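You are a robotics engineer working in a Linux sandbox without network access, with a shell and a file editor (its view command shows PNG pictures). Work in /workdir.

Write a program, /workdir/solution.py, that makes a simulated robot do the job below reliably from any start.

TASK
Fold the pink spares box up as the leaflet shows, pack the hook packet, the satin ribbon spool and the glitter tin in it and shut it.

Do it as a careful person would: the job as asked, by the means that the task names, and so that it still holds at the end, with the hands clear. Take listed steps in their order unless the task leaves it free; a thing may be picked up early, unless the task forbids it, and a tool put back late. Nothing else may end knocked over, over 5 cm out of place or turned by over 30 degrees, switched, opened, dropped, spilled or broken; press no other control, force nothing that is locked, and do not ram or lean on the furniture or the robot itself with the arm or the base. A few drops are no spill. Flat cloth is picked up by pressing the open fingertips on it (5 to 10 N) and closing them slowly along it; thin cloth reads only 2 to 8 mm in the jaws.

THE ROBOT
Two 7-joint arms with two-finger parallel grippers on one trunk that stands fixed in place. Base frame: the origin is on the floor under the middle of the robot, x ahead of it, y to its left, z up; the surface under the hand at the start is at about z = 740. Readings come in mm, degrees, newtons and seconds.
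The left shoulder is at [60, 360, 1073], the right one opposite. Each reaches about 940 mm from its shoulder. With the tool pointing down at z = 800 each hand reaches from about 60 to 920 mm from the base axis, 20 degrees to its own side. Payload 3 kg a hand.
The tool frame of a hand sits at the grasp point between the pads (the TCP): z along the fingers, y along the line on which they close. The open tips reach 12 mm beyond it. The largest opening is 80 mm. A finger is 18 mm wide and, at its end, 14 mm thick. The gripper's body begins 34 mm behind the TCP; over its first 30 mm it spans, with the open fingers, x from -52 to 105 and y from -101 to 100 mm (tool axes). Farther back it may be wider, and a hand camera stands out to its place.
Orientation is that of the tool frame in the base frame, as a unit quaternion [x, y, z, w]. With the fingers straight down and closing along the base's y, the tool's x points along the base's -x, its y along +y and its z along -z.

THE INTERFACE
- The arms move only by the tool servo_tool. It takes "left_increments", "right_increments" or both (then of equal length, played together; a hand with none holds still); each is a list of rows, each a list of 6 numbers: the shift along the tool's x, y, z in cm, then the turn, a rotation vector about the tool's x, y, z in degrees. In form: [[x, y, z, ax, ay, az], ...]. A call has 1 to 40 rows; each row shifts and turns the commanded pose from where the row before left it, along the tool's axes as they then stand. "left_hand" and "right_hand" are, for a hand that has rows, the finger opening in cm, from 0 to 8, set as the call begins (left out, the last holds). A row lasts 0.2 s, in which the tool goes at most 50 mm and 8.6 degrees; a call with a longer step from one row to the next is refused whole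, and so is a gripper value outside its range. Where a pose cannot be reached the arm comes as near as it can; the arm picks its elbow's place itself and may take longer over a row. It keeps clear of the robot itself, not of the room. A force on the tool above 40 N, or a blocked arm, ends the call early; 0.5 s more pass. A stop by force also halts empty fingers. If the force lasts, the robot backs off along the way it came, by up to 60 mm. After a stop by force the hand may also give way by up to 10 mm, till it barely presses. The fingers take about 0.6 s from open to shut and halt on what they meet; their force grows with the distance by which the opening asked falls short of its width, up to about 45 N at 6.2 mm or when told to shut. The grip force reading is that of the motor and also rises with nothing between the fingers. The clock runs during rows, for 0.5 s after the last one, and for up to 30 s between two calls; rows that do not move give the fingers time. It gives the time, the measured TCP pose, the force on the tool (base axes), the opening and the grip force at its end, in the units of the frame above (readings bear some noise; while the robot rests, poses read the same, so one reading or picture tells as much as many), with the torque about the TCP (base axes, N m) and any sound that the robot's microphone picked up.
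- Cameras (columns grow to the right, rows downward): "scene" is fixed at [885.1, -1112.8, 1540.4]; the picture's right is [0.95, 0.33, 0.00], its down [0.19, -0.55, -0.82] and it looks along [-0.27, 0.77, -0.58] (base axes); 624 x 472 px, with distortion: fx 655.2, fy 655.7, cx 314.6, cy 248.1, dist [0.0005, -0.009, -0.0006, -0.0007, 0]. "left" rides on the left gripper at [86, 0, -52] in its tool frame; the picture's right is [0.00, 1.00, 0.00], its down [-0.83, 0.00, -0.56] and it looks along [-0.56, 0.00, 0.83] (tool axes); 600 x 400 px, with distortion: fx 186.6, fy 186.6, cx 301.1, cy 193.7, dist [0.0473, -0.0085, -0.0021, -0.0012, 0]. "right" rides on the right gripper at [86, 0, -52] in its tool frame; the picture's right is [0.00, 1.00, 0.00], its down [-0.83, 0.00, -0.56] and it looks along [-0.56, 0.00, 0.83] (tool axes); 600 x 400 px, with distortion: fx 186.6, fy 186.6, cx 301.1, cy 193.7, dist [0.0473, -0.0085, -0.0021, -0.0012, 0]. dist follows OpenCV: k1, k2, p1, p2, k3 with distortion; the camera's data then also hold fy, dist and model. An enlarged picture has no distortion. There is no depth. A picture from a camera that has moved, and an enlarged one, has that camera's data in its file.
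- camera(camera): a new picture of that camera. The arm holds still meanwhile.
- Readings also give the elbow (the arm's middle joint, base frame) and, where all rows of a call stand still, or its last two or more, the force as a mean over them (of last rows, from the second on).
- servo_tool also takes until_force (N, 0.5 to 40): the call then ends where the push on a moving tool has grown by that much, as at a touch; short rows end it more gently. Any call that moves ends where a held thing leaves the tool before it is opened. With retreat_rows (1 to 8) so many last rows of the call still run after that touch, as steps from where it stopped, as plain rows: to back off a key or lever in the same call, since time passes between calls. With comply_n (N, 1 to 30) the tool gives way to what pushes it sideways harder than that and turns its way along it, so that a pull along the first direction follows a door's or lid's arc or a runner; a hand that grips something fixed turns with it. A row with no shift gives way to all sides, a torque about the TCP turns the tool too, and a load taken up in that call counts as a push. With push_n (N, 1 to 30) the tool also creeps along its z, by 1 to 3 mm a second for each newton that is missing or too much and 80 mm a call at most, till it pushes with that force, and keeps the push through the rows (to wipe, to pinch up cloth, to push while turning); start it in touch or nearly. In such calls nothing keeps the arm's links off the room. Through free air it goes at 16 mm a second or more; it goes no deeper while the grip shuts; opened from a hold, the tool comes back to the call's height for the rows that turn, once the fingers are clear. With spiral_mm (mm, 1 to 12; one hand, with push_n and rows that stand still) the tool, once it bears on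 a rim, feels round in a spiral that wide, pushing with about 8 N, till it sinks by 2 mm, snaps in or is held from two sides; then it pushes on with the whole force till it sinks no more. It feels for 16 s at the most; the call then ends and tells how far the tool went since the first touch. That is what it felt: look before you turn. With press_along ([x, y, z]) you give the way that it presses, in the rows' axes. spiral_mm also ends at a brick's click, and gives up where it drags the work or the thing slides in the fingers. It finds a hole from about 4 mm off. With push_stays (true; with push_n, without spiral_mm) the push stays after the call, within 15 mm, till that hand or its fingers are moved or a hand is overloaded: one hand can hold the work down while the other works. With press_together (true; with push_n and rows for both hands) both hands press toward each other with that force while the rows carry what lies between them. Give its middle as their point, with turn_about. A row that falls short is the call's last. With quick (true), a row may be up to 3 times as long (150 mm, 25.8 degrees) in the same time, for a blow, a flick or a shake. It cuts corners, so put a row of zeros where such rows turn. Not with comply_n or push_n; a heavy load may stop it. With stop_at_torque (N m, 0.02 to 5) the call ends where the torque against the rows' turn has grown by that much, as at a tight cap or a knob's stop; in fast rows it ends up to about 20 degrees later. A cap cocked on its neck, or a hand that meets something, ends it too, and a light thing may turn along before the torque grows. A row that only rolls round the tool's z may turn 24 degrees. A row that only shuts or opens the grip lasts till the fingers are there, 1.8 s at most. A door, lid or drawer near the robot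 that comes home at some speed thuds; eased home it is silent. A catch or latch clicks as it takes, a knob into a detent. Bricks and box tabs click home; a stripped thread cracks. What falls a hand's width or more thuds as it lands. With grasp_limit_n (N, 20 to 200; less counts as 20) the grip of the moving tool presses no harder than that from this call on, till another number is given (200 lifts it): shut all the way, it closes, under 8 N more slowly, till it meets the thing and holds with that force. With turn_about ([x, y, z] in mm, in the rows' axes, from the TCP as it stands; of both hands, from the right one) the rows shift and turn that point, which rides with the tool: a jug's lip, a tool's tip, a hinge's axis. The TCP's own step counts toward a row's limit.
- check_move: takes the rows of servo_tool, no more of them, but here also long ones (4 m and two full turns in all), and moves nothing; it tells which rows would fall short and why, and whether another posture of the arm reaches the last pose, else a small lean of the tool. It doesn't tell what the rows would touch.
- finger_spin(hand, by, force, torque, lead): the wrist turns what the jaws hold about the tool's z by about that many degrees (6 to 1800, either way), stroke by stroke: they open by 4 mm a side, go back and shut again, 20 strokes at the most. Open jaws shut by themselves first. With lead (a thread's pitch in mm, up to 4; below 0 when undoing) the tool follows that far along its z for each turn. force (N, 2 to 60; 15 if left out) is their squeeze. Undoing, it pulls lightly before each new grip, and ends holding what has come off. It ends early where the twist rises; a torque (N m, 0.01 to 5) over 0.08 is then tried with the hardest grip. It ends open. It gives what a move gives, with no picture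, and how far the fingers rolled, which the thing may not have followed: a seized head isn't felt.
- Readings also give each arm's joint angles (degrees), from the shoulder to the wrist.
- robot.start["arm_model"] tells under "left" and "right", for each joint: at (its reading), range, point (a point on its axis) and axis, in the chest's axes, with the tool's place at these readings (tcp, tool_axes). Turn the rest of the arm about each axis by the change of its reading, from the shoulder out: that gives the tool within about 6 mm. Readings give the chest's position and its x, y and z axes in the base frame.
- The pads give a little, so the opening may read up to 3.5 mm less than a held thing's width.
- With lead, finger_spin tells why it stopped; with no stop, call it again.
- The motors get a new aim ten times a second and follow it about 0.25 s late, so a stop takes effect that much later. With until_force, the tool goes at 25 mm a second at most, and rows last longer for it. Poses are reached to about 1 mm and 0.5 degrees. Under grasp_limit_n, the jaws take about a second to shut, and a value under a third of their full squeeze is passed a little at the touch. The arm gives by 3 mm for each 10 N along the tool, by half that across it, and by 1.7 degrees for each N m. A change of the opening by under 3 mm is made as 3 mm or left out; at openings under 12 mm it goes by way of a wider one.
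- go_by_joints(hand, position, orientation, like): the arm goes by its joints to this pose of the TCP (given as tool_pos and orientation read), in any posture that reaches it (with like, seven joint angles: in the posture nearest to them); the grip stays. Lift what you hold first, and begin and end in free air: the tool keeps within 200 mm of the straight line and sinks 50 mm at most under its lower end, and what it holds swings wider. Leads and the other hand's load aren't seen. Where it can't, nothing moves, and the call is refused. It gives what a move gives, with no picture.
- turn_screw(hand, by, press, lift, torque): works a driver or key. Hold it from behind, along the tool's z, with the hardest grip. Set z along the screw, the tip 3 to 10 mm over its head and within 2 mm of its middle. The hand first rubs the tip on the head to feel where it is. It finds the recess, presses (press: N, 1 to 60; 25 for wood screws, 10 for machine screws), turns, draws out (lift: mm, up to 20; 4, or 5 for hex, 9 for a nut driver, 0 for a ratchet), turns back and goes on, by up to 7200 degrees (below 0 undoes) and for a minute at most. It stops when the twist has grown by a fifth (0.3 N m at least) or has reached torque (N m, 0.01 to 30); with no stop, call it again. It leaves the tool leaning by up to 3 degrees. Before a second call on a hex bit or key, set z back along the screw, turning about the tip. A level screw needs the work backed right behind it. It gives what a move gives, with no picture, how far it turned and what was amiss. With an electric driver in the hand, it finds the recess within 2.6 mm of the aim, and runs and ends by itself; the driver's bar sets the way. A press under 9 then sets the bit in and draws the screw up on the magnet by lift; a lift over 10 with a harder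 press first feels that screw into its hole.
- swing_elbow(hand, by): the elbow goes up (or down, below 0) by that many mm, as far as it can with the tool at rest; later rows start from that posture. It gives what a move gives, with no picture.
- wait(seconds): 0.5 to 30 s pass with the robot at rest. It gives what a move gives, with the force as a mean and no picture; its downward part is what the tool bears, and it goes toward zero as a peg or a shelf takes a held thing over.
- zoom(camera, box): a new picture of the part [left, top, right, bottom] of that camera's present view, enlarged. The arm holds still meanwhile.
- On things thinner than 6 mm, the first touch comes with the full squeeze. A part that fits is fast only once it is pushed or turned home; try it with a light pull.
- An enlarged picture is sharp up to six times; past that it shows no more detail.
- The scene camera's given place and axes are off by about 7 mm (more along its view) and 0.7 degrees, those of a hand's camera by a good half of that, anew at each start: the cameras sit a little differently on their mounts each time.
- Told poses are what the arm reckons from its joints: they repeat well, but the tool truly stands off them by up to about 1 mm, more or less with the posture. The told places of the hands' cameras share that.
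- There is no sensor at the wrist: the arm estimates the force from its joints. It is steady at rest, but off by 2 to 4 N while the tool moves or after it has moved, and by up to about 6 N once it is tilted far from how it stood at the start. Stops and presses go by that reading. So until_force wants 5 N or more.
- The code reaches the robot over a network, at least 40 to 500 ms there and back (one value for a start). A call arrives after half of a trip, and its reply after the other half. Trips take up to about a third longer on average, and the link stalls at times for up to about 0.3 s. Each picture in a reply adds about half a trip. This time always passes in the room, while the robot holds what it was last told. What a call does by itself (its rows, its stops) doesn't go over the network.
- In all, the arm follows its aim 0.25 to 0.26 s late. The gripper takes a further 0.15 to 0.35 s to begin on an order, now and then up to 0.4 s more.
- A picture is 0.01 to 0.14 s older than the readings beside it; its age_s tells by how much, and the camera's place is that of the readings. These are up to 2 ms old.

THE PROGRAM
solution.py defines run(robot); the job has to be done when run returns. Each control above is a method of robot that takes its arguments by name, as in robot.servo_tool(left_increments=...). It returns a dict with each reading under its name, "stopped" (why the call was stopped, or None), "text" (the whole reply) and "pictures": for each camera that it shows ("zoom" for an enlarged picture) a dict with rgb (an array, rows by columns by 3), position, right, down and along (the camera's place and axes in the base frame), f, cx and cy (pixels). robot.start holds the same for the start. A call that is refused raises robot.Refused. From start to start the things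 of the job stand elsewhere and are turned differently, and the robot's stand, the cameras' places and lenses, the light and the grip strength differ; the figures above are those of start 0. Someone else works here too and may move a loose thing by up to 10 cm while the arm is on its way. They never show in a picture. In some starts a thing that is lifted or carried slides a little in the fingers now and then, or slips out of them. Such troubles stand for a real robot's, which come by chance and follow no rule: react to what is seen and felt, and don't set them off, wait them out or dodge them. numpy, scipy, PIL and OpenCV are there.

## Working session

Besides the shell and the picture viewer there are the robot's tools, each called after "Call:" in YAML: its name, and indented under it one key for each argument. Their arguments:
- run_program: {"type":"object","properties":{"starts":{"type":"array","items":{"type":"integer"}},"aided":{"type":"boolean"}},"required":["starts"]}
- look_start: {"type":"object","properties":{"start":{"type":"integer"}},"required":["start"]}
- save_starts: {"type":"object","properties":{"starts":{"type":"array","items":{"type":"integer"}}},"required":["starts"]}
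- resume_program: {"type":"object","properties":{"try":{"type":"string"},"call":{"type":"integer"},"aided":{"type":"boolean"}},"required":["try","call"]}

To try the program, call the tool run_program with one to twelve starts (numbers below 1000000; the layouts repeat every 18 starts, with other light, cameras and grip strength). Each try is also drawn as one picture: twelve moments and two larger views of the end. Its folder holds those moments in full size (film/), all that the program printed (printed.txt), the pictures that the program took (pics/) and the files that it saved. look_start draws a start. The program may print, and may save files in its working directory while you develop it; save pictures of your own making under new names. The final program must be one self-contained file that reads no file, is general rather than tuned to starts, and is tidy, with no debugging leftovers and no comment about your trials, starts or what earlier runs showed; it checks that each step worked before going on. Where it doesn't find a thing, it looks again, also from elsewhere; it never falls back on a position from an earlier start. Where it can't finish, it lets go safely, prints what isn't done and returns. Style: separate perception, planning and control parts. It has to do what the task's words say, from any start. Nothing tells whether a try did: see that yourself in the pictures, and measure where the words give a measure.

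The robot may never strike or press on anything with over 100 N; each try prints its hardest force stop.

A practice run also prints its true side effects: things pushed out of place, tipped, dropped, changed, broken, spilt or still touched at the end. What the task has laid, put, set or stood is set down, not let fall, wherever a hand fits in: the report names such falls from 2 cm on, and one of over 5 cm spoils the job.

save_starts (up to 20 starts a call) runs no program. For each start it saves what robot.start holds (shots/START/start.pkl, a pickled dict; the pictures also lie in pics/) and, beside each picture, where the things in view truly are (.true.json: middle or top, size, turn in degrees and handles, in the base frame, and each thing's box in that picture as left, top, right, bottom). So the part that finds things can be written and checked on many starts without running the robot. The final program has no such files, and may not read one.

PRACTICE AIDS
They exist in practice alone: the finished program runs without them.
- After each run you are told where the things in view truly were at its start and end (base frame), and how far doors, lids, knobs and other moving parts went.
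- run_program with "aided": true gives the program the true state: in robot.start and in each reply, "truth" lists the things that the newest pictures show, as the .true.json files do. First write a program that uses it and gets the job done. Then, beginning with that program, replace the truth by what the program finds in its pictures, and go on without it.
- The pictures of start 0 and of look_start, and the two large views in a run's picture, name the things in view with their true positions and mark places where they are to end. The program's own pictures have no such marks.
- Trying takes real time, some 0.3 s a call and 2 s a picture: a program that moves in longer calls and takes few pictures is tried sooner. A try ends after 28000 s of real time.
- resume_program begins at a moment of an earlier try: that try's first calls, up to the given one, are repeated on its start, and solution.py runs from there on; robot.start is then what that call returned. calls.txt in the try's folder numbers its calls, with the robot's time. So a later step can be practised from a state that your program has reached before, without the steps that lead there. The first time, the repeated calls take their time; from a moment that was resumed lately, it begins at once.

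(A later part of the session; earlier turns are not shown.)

```bash
cd /workdir && ls && ls dev src && wc -l src/*.py dev/steps.py dev/dbg.py
```

```text
__pycache__
dev
mk.sh
pics
runs
shots
solution.py
src
start0
dev:
c_plan_v1.py
c_plan_v2.py
c_plan_v3.py
dbg.py
e1.py
e10.py
e2.py
e3.py
e4.py
e5.py
e6.py
e7.py
e8.py
e9.py
fake.py
geo.py
kin.py
lc.sh
leaf.png
lg.sh
lib0.py
m.png
maps.png
mont.py
r2.py
rect.py
s1.py
s2.py
scenes0.png
scenes1.png
scenes2.png
steps.py
study.py
t1.py
t2.py
t3.py
tab.py
why.py
x1.py
x10.py
x11.py
x12.py
x12f.py
x13.py
x2.py
x3.py
x4.py
x5.py
x6.py
x7.py
x8.py
x9.py

src:
a_geom.py
c_plan.py
d_ctrl.py
  264 src/a_geom.py
  381 src/c_plan.py
  140 src/d_ctrl.py
   46 dev/steps.py
  103 dev/dbg.py
  934 total
```

```bash
cd /workdir && cat src/a_geom.py
```

```text
"""Folds the pink mailer box, packs three things in it and shuts it (units: mm, degrees, N)."""
import itertools
from collections import namedtuple

import cv2
import numpy as np
from scipy.spatial import cKDTree
from scipy.spatial.transform import Rotation

# ======================================================================== geometry

X, Y, Z = np.eye(3)
HANDS = ('left', 'right')
TABLE_Z = 740.0
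TIP = 12.2        # fingertips beyond the TCP
FINGER = 14.0     # thickness of a fingertip
HALF_PAD = 9.0    # half the width of a fingertip


def vec(*v):
    return np.array(v, float)


def unit(v):
    return np.asarray(v, float) / np.linalg.norm(v)


def rot(axis, degrees):
    return Rotation.from_rotvec(unit(axis) * np.radians(degrees)).as_matrix()


def heading(degrees):
    return rot(Z, degrees) @ X


def pointing_down(closing):
    """Tool orientation with the fingers straight down and closing along a level direction."""
    return np.column_stack([np.cross(closing, -Z), closing, -Z])


def leaned(R, toward, degrees):
    """The orientation R with the wrist tipped toward a level direction."""
    return rot(np.cross(Z, toward), degrees) @ R


def other(hand):
    return 'right' if hand == 'left' else 'left'


def between(a, b, step, turn):
    """Poses from a (left out) to b, no more than step and turn apart."""
    rv = Rotation.from_matrix(a[1].T @ b[1]).as_rotvec()
    n = max(1, int(np.ceil(max(np.linalg.norm(b[0] - a[0]) / step, np.degrees(np.linalg.norm(rv)) / turn) - 1e-6)))
    return [(a[0] + (b[0] - a[0]) * k / n, a[1] @ Rotation.from_rotvec(rv * k / n).as_matrix())
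            for k in range(1, n + 1)]


class Unfinished(Exception):
    """The job cannot go on."""


# ======================================================================== the box
# Box frame: origin on the table under the middle of the base, y toward the lid.

CARD = 3.0
Panel = namedtuple('Panel', 'parent hinge out outline')


def _panels():
    def both(half):
        return half + [(-x, y) for x, y in reversed(half)]

    ear = [(88.5, 63.2), (135, 63.2), (135, 103), (125, 122), (88.5, 122)]
    wing = [(82, 123), (98, 129), (110, 140), (119, 155), (124.5, 172), (124.5, 217), (82, 233)]
    table = [('base', None, (0, 0), (0, 1), both([(86.5, -66.5), (86.5, 66.5)])),
             ('front', 'base', (0, -66.5), (0, -1), both([(86, -66.5), (86, -118)])),
             ('top', 'front', (0, -118), (0, -1), both([(82, -118), (82, -125)])),
             ('inner', 'top', (0, -125), (0, -1), both([(82, -125), (81, -172)])),
             ('back', 'base', (0, 66.5), (0, 1), both([(86, 66.5), (86, 118)])),
             ('lid', 'back', (0, 118), (0, 1), both([(82, 118), (82, 241)])),
             ('flap', 'lid', (0, 241), (0, 1), both([(77, 241), (65.5, 283)]))]
    for s, tag in ((1, '+'), (-1, '-')):
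        table += [('side' + tag, 'base', (s * 86.5, 0), (s, 0),
                   [(s * 86.5, -63.2), (s * 137, -63.2), (s * 137, 63.2), (s * 86.5, 63.2)]),
                  ('front ear' + tag, 'side' + tag, (s * 112, -63.2), (0, -1), [(s * x, -y) for x, y in ear]),
                  ('back ear' + tag, 'side' + tag, (s * 112, 63.2), (0, 1), [(s * x, y) for x, y in ear]),
                  ('wing' + tag, 'lid', (s * 82, 195), (s, 0), [(s * x, y) for x, y in wing])]
    return {name: Panel(parent, vec(*hinge, CARD / 2), vec(*out, 0), np.array([(x, y, CARD / 2) for x, y in outline]))
            for name, parent, hinge, out, outline in table}


PANELS = _panels()


def panel_frames(angles):
    """For each panel the motion (R, t) that takes it from the flat blank to where these crease angles put it."""
    frames = {'base': (np.eye(3), np.zeros(3))}
    for name, panel in PANELS.items():
        if panel.parent:
            R, t = frames[panel.parent]
            axis = np.cross(panel.out, Z)
            fold = cv2.Rodrigues(axis * np.radians(angles.get(name, 0.0)))[0]
            frames[name] = (R @ fold, t + R @ (panel.hinge - fold @ panel.hinge))
    return frames


def distance_to_card(points, angles):
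    """Distance from points in the box frame to the nearest panel."""
    nearest = np.full(points.shape[:-1], np.inf)
    for name, (R, t) in panel_frames(angles).items():
        outline = PANELS[name].outline
        flat = (points - t) @ R
        gap = np.maximum(np.maximum(outline.min(0) - flat, flat - outline.max(0)), 0)
        nearest = np.minimum(nearest, np.linalg.norm(gap, axis=-1) - CARD / 2)
    return nearest


class Box:
    """Where the box stands and how far its creases are folded."""

    def __init__(self, x, y, yaw, angles=None, z=TABLE_Z):
        self.origin, self.yaw, self.angles = vec(x, y, z), yaw, dict(angles or {})
        self.R = rot(Z, yaw)

    def to_world(self, points):
        return points @ self.R.T + self.origin

    def from_world(self, points):
        return (points - self.origin) @ self.R

    def place(self, pose):
        return self.to_world(pose[0]), self.R @ pose[1]


class Block:
    """A cuboid in the room that the arms have to keep off."""

    def __init__(self, centre, axes, size):
        self.centre, self.axes, self.half = centre, axes, vec(*size) / 2

    def distance(self, points):
        excess = np.abs((points - self.centre) @ self.axes) - self.half
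        return np.linalg.norm(np.maximum(excess, 0), axis=-1) + np.minimum(excess.max(-1), 0)


def leaflet_blocks(foot, yaw):
    """The leaflet on its stand, from the middle of its foot and the way along it, and the wall at its back."""
    level = rot(Z, yaw)
    board = level @ rot(X, 63)
    return [Block(foot + 148 * board[:, 1], board, (420, 297, 6)), Block(foot + level @ vec(0, 400, 500), level, (3000, 400, 2000))]


# ======================================================================== the arms

def _hand_balls():
    """Balls (x, y, z, radius in the tool frame) that fill the hand and the link that carries it."""
    balls = [(0, y, 66, 20) for y in range(-81, 82, 18)] + [(0, y, 100, 27) for y in range(-75, 76, 25)]
    balls += [(-39, y, h, 14) for y in (-22, 0, 22) for h in (70, 86)]
    balls += [(96, 0, 77, 19), (70, 0, 90, 8), (48, 0, 100, 8), (0, -62, 163, 28), (0, 80, 140, 20)]
    balls += [(0, 0, h, 46) for h in (160, 195, 230, 265)]
    return np.array([(x, y, TIP - h, r) for x, y, h, r in balls], float)


HAND_BALLS = _hand_balls()
HAND_RADII = HAND_BALLS[:, 3]
FINGER_RADII = vec(11, 13, 11, 13)
FOREARM_BALLS = np.array([(0, -25, 52), (0, 20, 55), (0, 72, 53), (-55, 62, 52), (-115, 48, 54), (-175, 32, 58),
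                          (-60, 0, 50), (-240, 5, 60), (-300, 0, 58)], float)     # along it, inward, radius
ARM_RADII = np.concatenate([HAND_RADII, FOREARM_BALLS[:, 2], [72, 68, 68, 68]])


def finger_balls(opening):
    """Centres (tool frame) of the balls of FINGER_RADII, which fill the fingers above their pads."""
    return np.array([(0, side * (opening / 2 + out), TIP - h) for side in (1, -1) for out, h in ((8, 21), (15, 35))])


class Arm:
    """Kinematics and bulk of one arm. The methods work on stacks of postures."""

    def __init__(self, start, hand):
        model = start['arm_model'][hand]
        chest, at = np.array(start['chest axes'], float).T, np.array(start['chest position'], float)
        self.zero = np.array(model['at'], float)
        self.low, self.high = np.array(model['range'], float).T
        self.axes = np.array([unit(chest @ a) for a in model['axis']])
        self.points = np.array(model['point'], float) @ chest.T + at
        self.tcp, self.tool = chest @ model['tcp'] + at, chest @ np.array(model['tool_axes'], float).T
        self.cross = np.array([np.cross(np.eye(3), a) for a in self.axes])
        self.shoulder = self.points[0]
        self.inward = -np.sign(self.shoulder[1])

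    def forward(self, q):
        """TCP, tool axes, and a point and the axis of each joint."""
        turn = np.radians(q - self.zero)[:, :, None, None]
        turns = np.eye(3) + np.sin(turn) * self.cross + (1 - np.cos(turn)) * (self.cross @ self.cross)
        R, t = np.tile(np.eye(3), (len(q), 1, 1)), np.zeros((len(q), 3))
        points, axes = [], []
        for i in range(7):
            points.append(R @ self.points[i] + t)
            axes.append(R @ self.axes[i])
            R = R @ turns[:, i]
            t = points[-1] - R @ self.points[i]
        return R @ self.tcp + t, R @ self.tool, np.stack(points, 1), np.stack(axes, 1)

    def inverse(self, p, R, q, steps, swivel=None):
        """Postures near q that reach the poses, and by how much they miss them."""
        for step in range(steps):
            tcp, tool, points, axes = self.forward(q)
            error = np.concatenate([(p - tcp) / 300, Rotation.from_matrix(R @ tool.transpose(0, 2, 1)).as_rotvec()], 1)
            Jt = np.concatenate([np.cross(axes, tcp[:, None] - points) / 300, axes], 2)
            J = Jt.transpose(0, 2, 1)
            dq = np.zeros(q.shape + (1,))
            if swivel is not None and step < steps - 4:
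                dq[:, 2, 0] = 0.6 * np.radians(swivel - q[:, 2])
            dq = (dq + Jt @ np.linalg.solve(J @ Jt + 1e-3 * np.eye(6), error[..., None] - J @ dq))[..., 0]
            dq *= np.minimum(1, 0.5 / (np.abs(dq).max(1, keepdims=True) + 1e-9))
            q = np.clip(q + np.degrees(dq), self.low, self.high)
        return q, 300 * np.linalg.norm(error, axis=1)

    def postures(self, p, R, swivel):
        """Elbow-up postures for the poses, with the last joint as near to the middle of its range as can be."""
        q = np.tile(vec(0, 20, 0, 120, 0, 45, 0), (len(p), 1))
        q[:, 0] = self.axes[0, 2] * np.degrees(np.arctan2(p[:, 1] - self.shoulder[1], p[:, 0] - self.shoulder[0]))
        _, tool, _, axes = self.forward(q)
        roll = np.degrees(np.arctan2((R[:, :, 0] * tool[:, :, 1]).sum(1), (R[:, :, 0] * tool[:, :, 0]).sum(1)))
        roll *= (axes[:, 6] * tool[:, :, 2]).sum(1)
        middle = (self.low[6] + self.high[6]) / 2
        q[:, 6] = np.clip((roll - middle + 180) % 360 - 180 + middle, self.low[6], self.high[6])
        return self.inverse(p, R, q, 22, swivel)

    def trip(self, start, end):
        """The tool's poses as the joints go evenly between postures, and the posture that the servo would end in."""
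        tcp = self.forward(np.array([start, end]))[0]
        count = int(max(np.abs(end - start).max() / 12, np.linalg.norm(tcp[1] - tcp[0]) / 40)) + 2
        share = (1 - np.cos(np.linspace(0, np.pi, count + 1)[1:])) / 4 + np.linspace(0, 0.5, count + 1)[1:]
        p, R, _, _ = self.forward(start + share[:, None] * (end - start))
        q = start[None]
        for i in range(count):
            q = self.inverse(p[i:i + 1], R[i:i + 1], q, 3)[0]
        return list(zip(p, R)), q[0]

    def margin(self, q):
        """Degrees left to the nearest joint limit or to a stretched elbow."""
        return np.minimum(np.minimum(q - self.low, self.high - q).min(-1), q[..., 3] - 32)

    def balls(self, q):
        """Centres of the balls of ARM_RADII."""
        tcp, tool, points, axes = self.forward(q)
        elbow, wrist = points[:, 3], points[:, 4]
        along = axes[:, 4] * np.sign(((wrist - elbow) * axes[:, 4]).sum(1))[:, None]
        links = [wrist + a * along + self.inward * b * axes[:, 5] for a, b, _ in FOREARM_BALLS]
        links += [elbow] + [self.shoulder + k * (points[:, 2] - self.shoulder) for k in (0.2, 0.5, 0.8)]
        hand = tcp[:, None] + HAND_BALLS[:, :3] @ tool.transpose(0, 2, 1)
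        return np.concatenate([hand, np.stack(links, 1)], 1)


def gap_between(sweep, stands):
    """Least gap between the sweep of one arm and each of the stands of the other (stacks of ball centres)."""
    balls = np.column_stack([sweep.reshape(-1, 3), np.tile(ARM_RADII, len(sweep))])
    balls = balls[np.unique(np.round(balls / 8), axis=0, return_index=True)[1]]
    gaps = np.full(stands.shape[:2], np.inf)
    for radius in np.unique(ARM_RADII):
        gaps = np.minimum(gaps, cKDTree(balls[balls[:, 3] == radius, :3]).query(stands, distance_upper_bound=radius + 130)[0] - radius)
    return np.minimum((gaps - ARM_RADII).min(1), 58)
```

```bash
cd /workdir && cat src/c_plan.py
```

```text
# ======================================================================== planning: strokes
# A stroke is a list of legs; a leg is one servo call. All poses are in the box frame.

Key = namedtuple('Key', 'p R angles')                       # a pose, and the creases as they stand by then
Leg = namedtuple('Leg', 'keys opening options', defaults=(None, {}))
Way = namedtuple('Way', 'cost legs')                        # one way of making a stroke

HOVER = 125.0
WIDE = 80.0
PRISED = 48.0


class Crease:
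    """A level crease, and the stretch of card beyond it. Angles count from the table."""

    def __init__(self, hinge, out, length):
        self.hinge, self.out, self.length, self.along = hinge, out, length, np.cross(out, Z)

    @classmethod
    def of(cls, name, shift=0.0):
        panel = PANELS[name]
        return cls(panel.hinge + shift * np.cross(panel.out, Z), panel.out, ((panel.outline - panel.hinge) @ panel.out).max())

    def direction(self, angle):
        return self.out * np.cos(np.radians(angle)) + Z * np.sin(np.radians(angle))

    def face(self, angle, radius):
        """The point of the card's outer face at this radius."""
        return self.hinge + radius * self.direction(angle) - CARD / 2 * self.direction(angle + 90)


def key(point, R, spot, angles):
    """The pose that brings a spot of the hand (tool frame) to a point."""
    return Key(point - R @ spot, R, angles)


def moved(k, shift):
    return Key(k.p + shift, k.R, k.angles)


def raised(k, height):
    return moved(k, height * Z)


def low_corner(R):
    """Where along the tool's x the fingertips are lowest."""
    return -HALF_PAD * np.sign(R[2, 0]) if abs(R[2, 0]) > 0.02 else 0.0


def hold_ways(places, headings, leans, opening=WIDE, height=CARD, force=28):
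    """Ways to press the box on the table with both fingertips."""
    ways = []
    for (x, y), angle, lean in itertools.product(places, headings, leans):
        R = pointing_down(heading(angle))
        R = leaned(R, R[:, 0], lean)
        down = key(vec(x, y, height), R, vec(low_corner(R), 0, TIP), None)
        ways.append(Way(abs(lean) / 20, [Leg([raised(down, h) for h in (HOVER, 50, 30, 14, 5, 0)], opening, {'hold': force})]))
    return ways


class Pusher:
    """A flat of a fingertip that faces a crease from outside: the pad of the outer finger, or the flanks of both."""

    def __init__(self, crease, flip, sway, folded, opening=0):
        self.crease, self.flip, self.folded, self.opening = crease, flip, folded, opening
        self.upright = leaned(pointing_down(flip * (crease.out if opening else crease.along)), crease.along, sway)
        self.thickness = FINGER if opening else 2 * HALF_PAD

    def at(self, point, tilt, angle):
        R = leaned(self.upright, self.crease.out, tilt)
        if self.opening:
            return key(point, R, vec(low_corner(R), self.flip * self.opening / 2, TIP), self.folded(angle))
        return key(point, R, vec(-HALF_PAD * np.sign(R[:, 0] @ self.crease.out), 0, TIP), self.folded(angle))

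    def by_edge(self, steps):
        """Keys at (distance out, height) from the foot of the flat panel's edge."""
        edge = self.crease.face(0, self.crease.length)
        return [self.at(edge + out * self.crease.out + height * Z, 4, 0) for out, height in steps]

    def push(self, angle, tilt, depth, squeeze):
        """The key that has the card at an angle: up to about upright by its edge, beyond that by its face."""
        crease = self.crease
        if angle < 90 - tilt:
            point = crease.face(angle, crease.length) - depth * (rot(crease.along, -tilt) @ Z)
        else:
            point = crease.face(angle, crease.length - depth)
            point = point - max(self.thickness * np.sin(np.radians(angle + tilt - 180)), 0) * crease.direction(angle + 90)
        return self.at(point - squeeze * crease.out, tilt, angle)


def prise_ways(name, angles, shifts, squeeze):
    """Ways to take a flat panel up by friction on its edge, far enough for the crease to keep a bend."""
    ways = []
    for shift, flip, sway, opening in itertools.product(shifts, (1, -1), (0, 10, -10), (WIDE, 62)):
        pad = Pusher(Crease.of(name, shift), flip, sway, lambda angle: {**angles, name: angle}, opening)
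        push, again = ({'push': -force * pad.crease.out} for force in (squeeze, squeeze - 4))
        lift = [pad.push(a, 4, 2, 0) for a in np.linspace(3, PRISED, 18)]
        legs = [Leg(pad.by_edge([(10, HOVER), (7, 22)]), opening), Leg(pad.by_edge([(7, 8), (7, 2), (7, 0), (4, -0.5), (1, -0.5)])),
                Leg(pad.by_edge([(1, -0.5)] * 7), None, push), Leg(lift[:11], None, push),
                Leg(pad.by_edge([(3, 17), (7, 10), (7, 3), (5, 0), (2, 0)])),
                Leg(pad.by_edge([(2, 0)] * 6), None, again), Leg(lift[:13], None, {**again, 'dwell': 2}),
                Leg(pad.by_edge([(-5, 19), (2, 14), (8, 14), (8, 45), (8, HOVER)]))]
        ways.append(Way(abs(sway) / 8 + abs(shift - shifts[0]) / 60 + (opening < WIDE), legs))
    return ways


def overfold_ways(name, angles, shifts, peak, force):
    """Ways to push a raised panel over and press it down, so that it springs back to about upright."""
    ways = []
    for shift, flip, lean in itertools.product(shifts, (1, -1), (12, 22)):
        flank = Pusher(Crease.of(name, shift), flip, 0, lambda angle: {**angles, name: angle})
        crease = flank.crease

        def arc(steps):
            return [flank.push(a, np.interp(a, (35, 75), (2, lean)), 9, 0) for a in steps]

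        low = max(angles[name] - 10, 12)
        start = moved(arc([low])[0], 9 * crease.out)
        press = -force * crease.direction(90 - (180 - peak) / 2)
        back = arc(np.linspace(peak, 70, 7)[1:])
        legs = [Leg([raised(start, HOVER), raised(start, 25), raised(start, 6), start], 0),
                Leg(arc(np.linspace(low, peak, 22)), None, {'press': press} if force else {'dwell': 5}),
                Leg(back + [raised(back[-1], 45), raised(back[-1], HOVER - 30)])]
        ways.append(Way(abs(lean - 12) / 20 + abs(shift - shifts[0]) / 60, legs))
    return ways


def outside(name, state, y, x=0.0):
    """Where a point of a panel's outer face, given as on the flat blank, is in this state."""
    R, t = panel_frames(state)[name]
    return R @ vec(x, y, 0) + t


def shut_ways(angles):
    """Ways to swing the lid over with the rear finger, tuck its flap in with the front one and press it home."""
    ways = []
    back, lid, flap = (angles.get(name, 0) for name in ('back', 'lid', 'flap'))
    for x, flip in itertools.product((0, 20, -20, 40, -40), (1, -1)):
        def tool(tilt):
            return leaned(pointing_down(flip * Y), Y, tilt)

        def rear(back, lid, depth, tilt, opening, gap=0.0, flap=flap):
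            state = {**angles, 'back': back, 'lid': lid, 'flap': flap}
            point = outside('lid', state, 241 - depth, x)
            if back + lid < 90 - tilt:
                point = outside('lid', state, 241, x) + depth * tool(tilt)[:, 2]
            return key(point + gap * flip * tool(tilt)[:, 1], tool(tilt), vec(0, flip * opening / 2, TIP), state)

        def front(lid, flap):
            state = {**angles, 'back': 90, 'lid': lid, 'flap': flap}
            tip = outside('flap', state, 265, x)
            along = unit(outside('lid', state, 118) - outside('lid', state, 241))
            foot = outside('lid', state, 241, x) + 1.5 * np.cross(X, along)
            foot = foot + along * ((tip - foot) @ along)
            span = foot + along * np.sqrt(60 ** 2 - ((tip - foot) ** 2).sum()) - tip
            return key(tip, tool(-np.degrees(np.arctan2(span[2], span[1]))), vec(0, -flip * 30, TIP), state)

        start = rear(back, lid, 11, 33, WIDE, 22)
        above = moved(start, -60 * start.R[:, 2])
        stand = [rear(a, lid, 11, np.interp(a, (50, 90), (33, 20)), WIDE) for a in np.linspace(back, 90, 12)]
        over = [rear(90, a, np.interp(a, (5, 50), (11, 40)), 20, WIDE) for a in np.linspace(lid, 50, 14)[1:]]
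        tuck = [front(*step) for step in ((57, flap), (58, flap + 8), (59, 72), (60, 80), (61, 88), (62, 96), (62.5, 103), (63, 110),
                                          (65, 110), (67, 110), (69, 110), (71, 109), (72.5, 108), (74, 107))]
        held = tuck[-1].p + tuck[-1].R @ vec(0, flip * 30, TIP)
        clear = key(held, tool(-8), vec(0, flip * WIDE / 2, TIP), tuck[-1].angles)
        home = [rear(90, a, 55, np.interp(a, (75, 84), (-8, 10)), WIDE, flap=95) for a in np.linspace(76, 91, 9)]
        legs = [Leg([raised(above, 30), above, start], WIDE), Leg(stand + over), Leg([rear(90, a, 40, 20, 60) for a in (54, 57)], 60),
                Leg(tuck[:8]), Leg(tuck[8:]), Leg([clear], WIDE), Leg(home, None, {'press': -14 * Z}),
                Leg([raised(home[-1], h) for h in (0, 6, 14, 30, 90)])]
        ways.append(Way(abs(x) / 60, legs))
    return ways


def steer_legs(name, spot, reach, flip, states, back, dwell):
    """Grips a standing panel at a spot, the fingers along reach (both as on the flat blank), and steers it."""
    held = np.column_stack([np.cross(flip * Z, reach), flip * Z, reach])

    def at(state, short=0.0):
        R, t = panel_frames(state)[name]
        return Key(R @ (spot - short * reach) + t, R @ held, state)

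    start, end = at(states[0]), at(back[-1])
    return [Leg([raised(at(states[0], 35), 60), at(states[0], 35), start], 34), Leg([start], 0, {'grasp_limit_n': 20}),
            Leg([at(s) for s in states[1:]], None, {'dwell': dwell}), Leg([at(s) for s in back]), Leg([end], 30),
            Leg([at(back[-1], 35), raised(at(back[-1], 35), 60)])]


def ear_ways(name, angles, peak=147):
    """Ways to turn an ear inward round its upright crease."""
    panel = PANELS[name]
    sign = np.sign(panel.hinge[0])
    spot = vec(sign * 127, panel.hinge[1] + 42 * panel.out[1], CARD / 2)
    angles = {**angles, panel.parent: min(angles[panel.parent], 87)}
    states = [{**angles, name: a} for a in np.linspace(angles.get(name, 0), peak, 19)]
    back = [{**angles, name: a} for a in np.linspace(peak, 0.6 * peak, 8)[1:]]
    return [Way(abs(sway) / 10, steer_legs(name, spot, rot(Z, sway) @ (-sign * X), flip, states, back, 4))
            for flip in (1, -1) for sway in (0, 12, -12)]


def rolled(angles, front, top, inner):
    return {**angles, 'front': front, 'top': top, 'inner': inner}


def lift_front_ways(angles):
    """Ways to raise the front wall some way by the upright inner wall."""
    top, inner = angles.get('top', 0), angles['inner']
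    states = [rolled(angles, front, top, min(inner, 112 - front - top)) for front in np.linspace(angles.get('front', 0), 48, 13)]
    return [Way(abs(sway) / 10 + abs(x) / 60, steer_legs('inner', vec(x, -163, CARD / 2), rot(Z, sway) @ Y, flip, states, states[-2:6:-2], 3))
            for flip in (1, -1) for x in (0, 25, -25, 50, -50) for sway in (0, 12, -12)]


def lift_back_ways(angles):
    """Ways to raise the back wall and the lid some way by a wing."""
    states = [{**angles, 'back': back} for back in np.linspace(angles.get('back', 0), 60, 16)]
    return [Way(abs(sway - 26) / 10, steer_legs(name, vec(sign * 111, 185, CARD / 2), rot(Z, sign * sway) @ (-sign * X), flip, states, states[-2:6:-2], 4))
            for name, sign in (('wing+', 1), ('wing-', -1)) for flip in (1, -1) for sway in (26, 18, 32)]


def drag_ways(angles, shift, turn):
    """Ways to take the box by its front wall and slide it over the table, by a shift and a turn about its middle."""
    ways = []
    for x, flip, sway in itertools.product((0, 45, -45), (1, -1), (0, 15, -15)):
        grip = Key(vec(x, -63, 40), leaned(pointing_down(flip * Y), X, sway), angles)
        count = int(max(np.linalg.norm(shift) / 12, abs(turn) / 4)) + 2
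        keys = [Key(rot(Z, share * turn) @ grip.p + share * shift, rot(Z, share * turn) @ grip.R, {})
                for share in np.linspace(0, 1, count)]
        legs = [Leg([raised(grip, HOVER - 30), raised(grip, 20), grip], 36), Leg([grip], 0, {'grasp_limit_n': 20}), Leg(keys),
                Leg(keys[-1:], 36), Leg([raised(keys[-1], HOVER - 30)])]
        ways.append(Way(abs(x) / 60 + abs(sway) / 10, legs))
    return ways


def roll_front_ways(angles):
    """Ways to stand the front wall up with one pad, roll the inner wall over the ears with the other and press it home."""
    # The tip of the outer pad (y, z), the tilt of the hand, its opening, and the inner crease by then.
    closing = [(-71, 50, 38, 66, 95), (-71, 50, 38, 56, 95), (-71, 50, 38, 46, 95), (-71, 50, 38, 36, 95)]
    sinking = [(-70.5, 48, 34, 36, 95), (-70, 46, 30, 36, 95), (-70, 44, 27, 36, 95), (-70, 42, 24, 36, 100), (-70, 40, 22, 36, 105)]
    pinching = [(-70, 35, 17, 30, 120), (-70, 30, 12, 24, 135), (-69.5, 24, 6, 18, 150), (-69, 16, 0, 14, 170)]
    ways = []
    for flip, x, sway in itertools.product((1, -1), (0, 25, -25, 48, -48), (0, 12, -12)):
        def at(y, z, tilt, opening, roll, front=88):
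            R = leaned(leaned(pointing_down(-flip * Y), X, sway * min(tilt / 20, 1)), -Y, tilt)
            return key(vec(x, y, z), R, vec(0, flip * opening / 2, TIP), rolled(angles, front, 0, roll))

        def behind(front, gap=0.0):
            slope, steep = np.radians(front), np.radians(max(front, 62))
            y, z = vec(-68, 1.5) + 58 * vec(-np.cos(slope), np.sin(slope)) + 9.5 * vec(np.cos(steep), -np.sin(steep))
            return at(y - gap, z, np.interp(front, (20, 60), (28, 38)), WIDE, 100, front)

        start = behind(angles['front'], 14)
        legs = [Leg([raised(start, 90), raised(start, 20), start], WIDE), Leg([behind(a) for a in np.linspace(angles['front'], 87, 14)])]
        legs += [Leg([at(*step)], step[3], {'grasp_limit_n': 200}) for step in closing]
        legs += [Leg([at(*step) for step in sinking], None, {'dwell': 1})]
        legs += [Leg([at(*step)] * 2, step[3]) for step in pinching]
        ways.append(Way(abs(sway) / 10 + abs(x) / 60, legs))
    return ways


# ======================================================================== planning: arms

Choice = namedtuple('Choice', 'cost hand legs postures')
SWIVELS = (0, 35, -25)
FORBIDDEN = 100


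def shortfall(gap, least, wanted):
    """A cost that grows as a gap falls below the wanted one, and forbids it under the least."""
    return np.where(gap < least, FORBIDDEN + least - gap, 4 * (np.maximum(wanted - gap, 0) / (wanted - least)) ** 2)


class Planner:
    """Chooses among ways, hands and postures those that keep clear of limits, card, room and the other arm."""

    def __init__(self, start):
        self.arms = {hand: Arm(start, hand) for hand in HANDS}
        self.obstacles = []

    def rate(self, hand, box, ways, states=None):
        """All ways in all elbow swivels: their choices, and the balls that the arm sweeps."""
        arm = self.arms[hand]
        keys = [[k for leg in way.legs for k in leg.keys] for way in ways] * len(SWIVELS)
        p = box.to_world(np.array([[k.p for k in row] for row in keys]))
        R = box.R @ np.array([[k.R for k in row] for row in keys])
        swivel = np.repeat(SWIVELS, len(ways))
        q, miss = arm.postures(p[:, 0], R[:, 0], swivel)
        fingers = np.array([finger_balls(way.legs[0].opening) for way in ways] * len(SWIVELS))
        path, balls, card, last = [q], [], np.inf, None
        for i in range(p.shape[1]):
            if i:
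                big = np.einsum('nij,nij->n', R[:, i], R[:, i - 1]).min() < 2.5
                q, error = arm.inverse(p[:, i], R[:, i], q, 9 if big else 3)
                miss = np.maximum(miss, error)
                path.append(q)
            if last is None or i == p.shape[1] - 1 or np.abs(p[:, i] - last).max() > 12:
                last = p[:, i]
                balls.append(arm.balls(q))
                local, radii = box.from_world(balls[-1][:, :len(HAND_RADII)]), HAND_RADII
                if states:
                    local = np.concatenate([local, box.from_world(p[:, i, None] + fingers @ R[:, i].transpose(0, 2, 1))], 1)
                    radii = np.concatenate([radii, FINGER_RADII])
                for angles in states or [keys[0][i].angles]:
                    card = np.minimum(card, (distance_to_card(local, angles) - radii).min(1))
        path, balls = np.stack(path, 1), np.stack(balls, 1)
        cost = np.array([way.cost for way in ways] * len(SWIVELS)) + np.abs(swivel) / 50 + FORBIDDEN * (miss > 1.5)
        cost += shortfall(arm.margin(path).min(1), 3, 18) + shortfall(card, -1, 7)
        cost += shortfall((balls[..., 2] - ARM_RADII).min((1, 2)) - box.origin[2], 21, 30)
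        cost += shortfall(self.room_gap(balls), 5, 35)
        return [Choice(c, hand, ways[i % len(ways)].legs, path[i]) for i, c in enumerate(cost)], balls

    def room_gap(self, balls):
        gap = np.full(len(balls), np.inf)
        for block in self.obstacles:
            gap = np.minimum(gap, (block.distance(balls) - ARM_RADII).min((1, 2)))
        return gap

    def ranked(self, hand, box, ways, states=None):
        """The choices that are not forbidden (or else the least bad one), the best first, with their sweeps."""
        choices, balls = self.rate(hand, box, ways, states)
        costs = np.array([c.cost for c in choices])
        order = np.argsort(costs)[:max(1, (costs < FORBIDDEN).sum())]
        return [choices[i] for i in order], balls[order]

    def alone(self, box, ways, hands=HANDS):
        return min((self.ranked(hand, box, ways)[0][0] for hand in hands), key=lambda c: c.cost)

    def pair(self, box, works, holds, present=None):
        """The best stroke together with the best hold for the other hand. A present hold is kept if it serves."""
        keys = [k for leg in works[0].legs for k in leg.keys]
        states = list({tuple(round(a / 20) for a in k.angles.values()): k.angles for k in keys}.values())
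        best = (np.inf,)
        for hand in HANDS:
            strokes, sweeps = self.ranked(hand, box, works)
            if strokes[0].cost - 3 > best[0]:
                continue
            grips, stands = self.ranked(other(hand), box, holds, states)
            costs = np.array([c.cost - 3 * (present is not None and c.legs is present.legs and c.hand == present.hand) for c in grips])
            for stroke, sweep in zip(strokes[:30], sweeps):
                hopeful = np.flatnonzero(stroke.cost + costs < best[0])
                if len(hopeful):
                    gaps = gap_between(sweep, stands[hopeful, -1])
                    total = stroke.cost + costs[hopeful] + 2 * shortfall(gaps, 11, 30)
                    if total.min() < best[0]:
                        best = total.min(), stroke, grips[hopeful[total.argmin()]], gaps[total.argmin()]
        return best

    def park(self, hand, q):
        """A posture high up on the arm's own side, with the hand turned as it is in q."""
        return vec(8, -20, 0, 137, 0, 63, np.clip(q[6], -180, 90))

    def trip_gap(self, hand, start, end, others, box):
        """How near the arm comes to anything as its joints go from one posture to another."""
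        q = start + np.linspace(0, 1, 14)[1:, None] * (end - start)
        balls = self.arms[hand].balls(q)
        stand = self.arms[other(hand)].balls(others[None])
        card = distance_to_card(box.from_world(balls[:, :len(HAND_RADII)]), box.angles) - HAND_RADII
        return min(gap_between(balls, stand)[0], self.room_gap(balls[None])[0], card.min() + 10)

    def route(self, box, now, goals):
        """Trips (hand, posture) that bring each hand in turn to the start of its choice."""
        first = goals[0].hand
        best = None
        for parked in ((), (other(first),), (first,), (other(first), first), (first, other(first))):
            if any(now[hand] is None for hand in parked):
                continue
            at = {hand: q if q is not None else goals[0].postures[-1] for hand, q in now.items()}
            trips = [(hand, self.park(hand, at[hand]), None) for hand in parked]
            trips += [(goal.hand, goal.postures[0], goal) for goal in goals]
            gap = np.inf
            for hand, q, goal in trips:
                gap = min(gap, self.trip_gap(hand, at[hand], q, at[other(hand)], box))
                at[hand] = q
                if goal is not None:
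                    sweep = self.arms[hand].balls(goal.postures[::3])
                    gap = min(gap, 15 + gap_between(sweep, self.arms[other(hand)].balls(at[other(hand)][None]))[0])
                    at[hand] = goal.postures[-1]
            score = min(gap, 25) - 2 * len(parked)
            if best is None or score > best[0]:
                best = score, trips
        return best[1]
```

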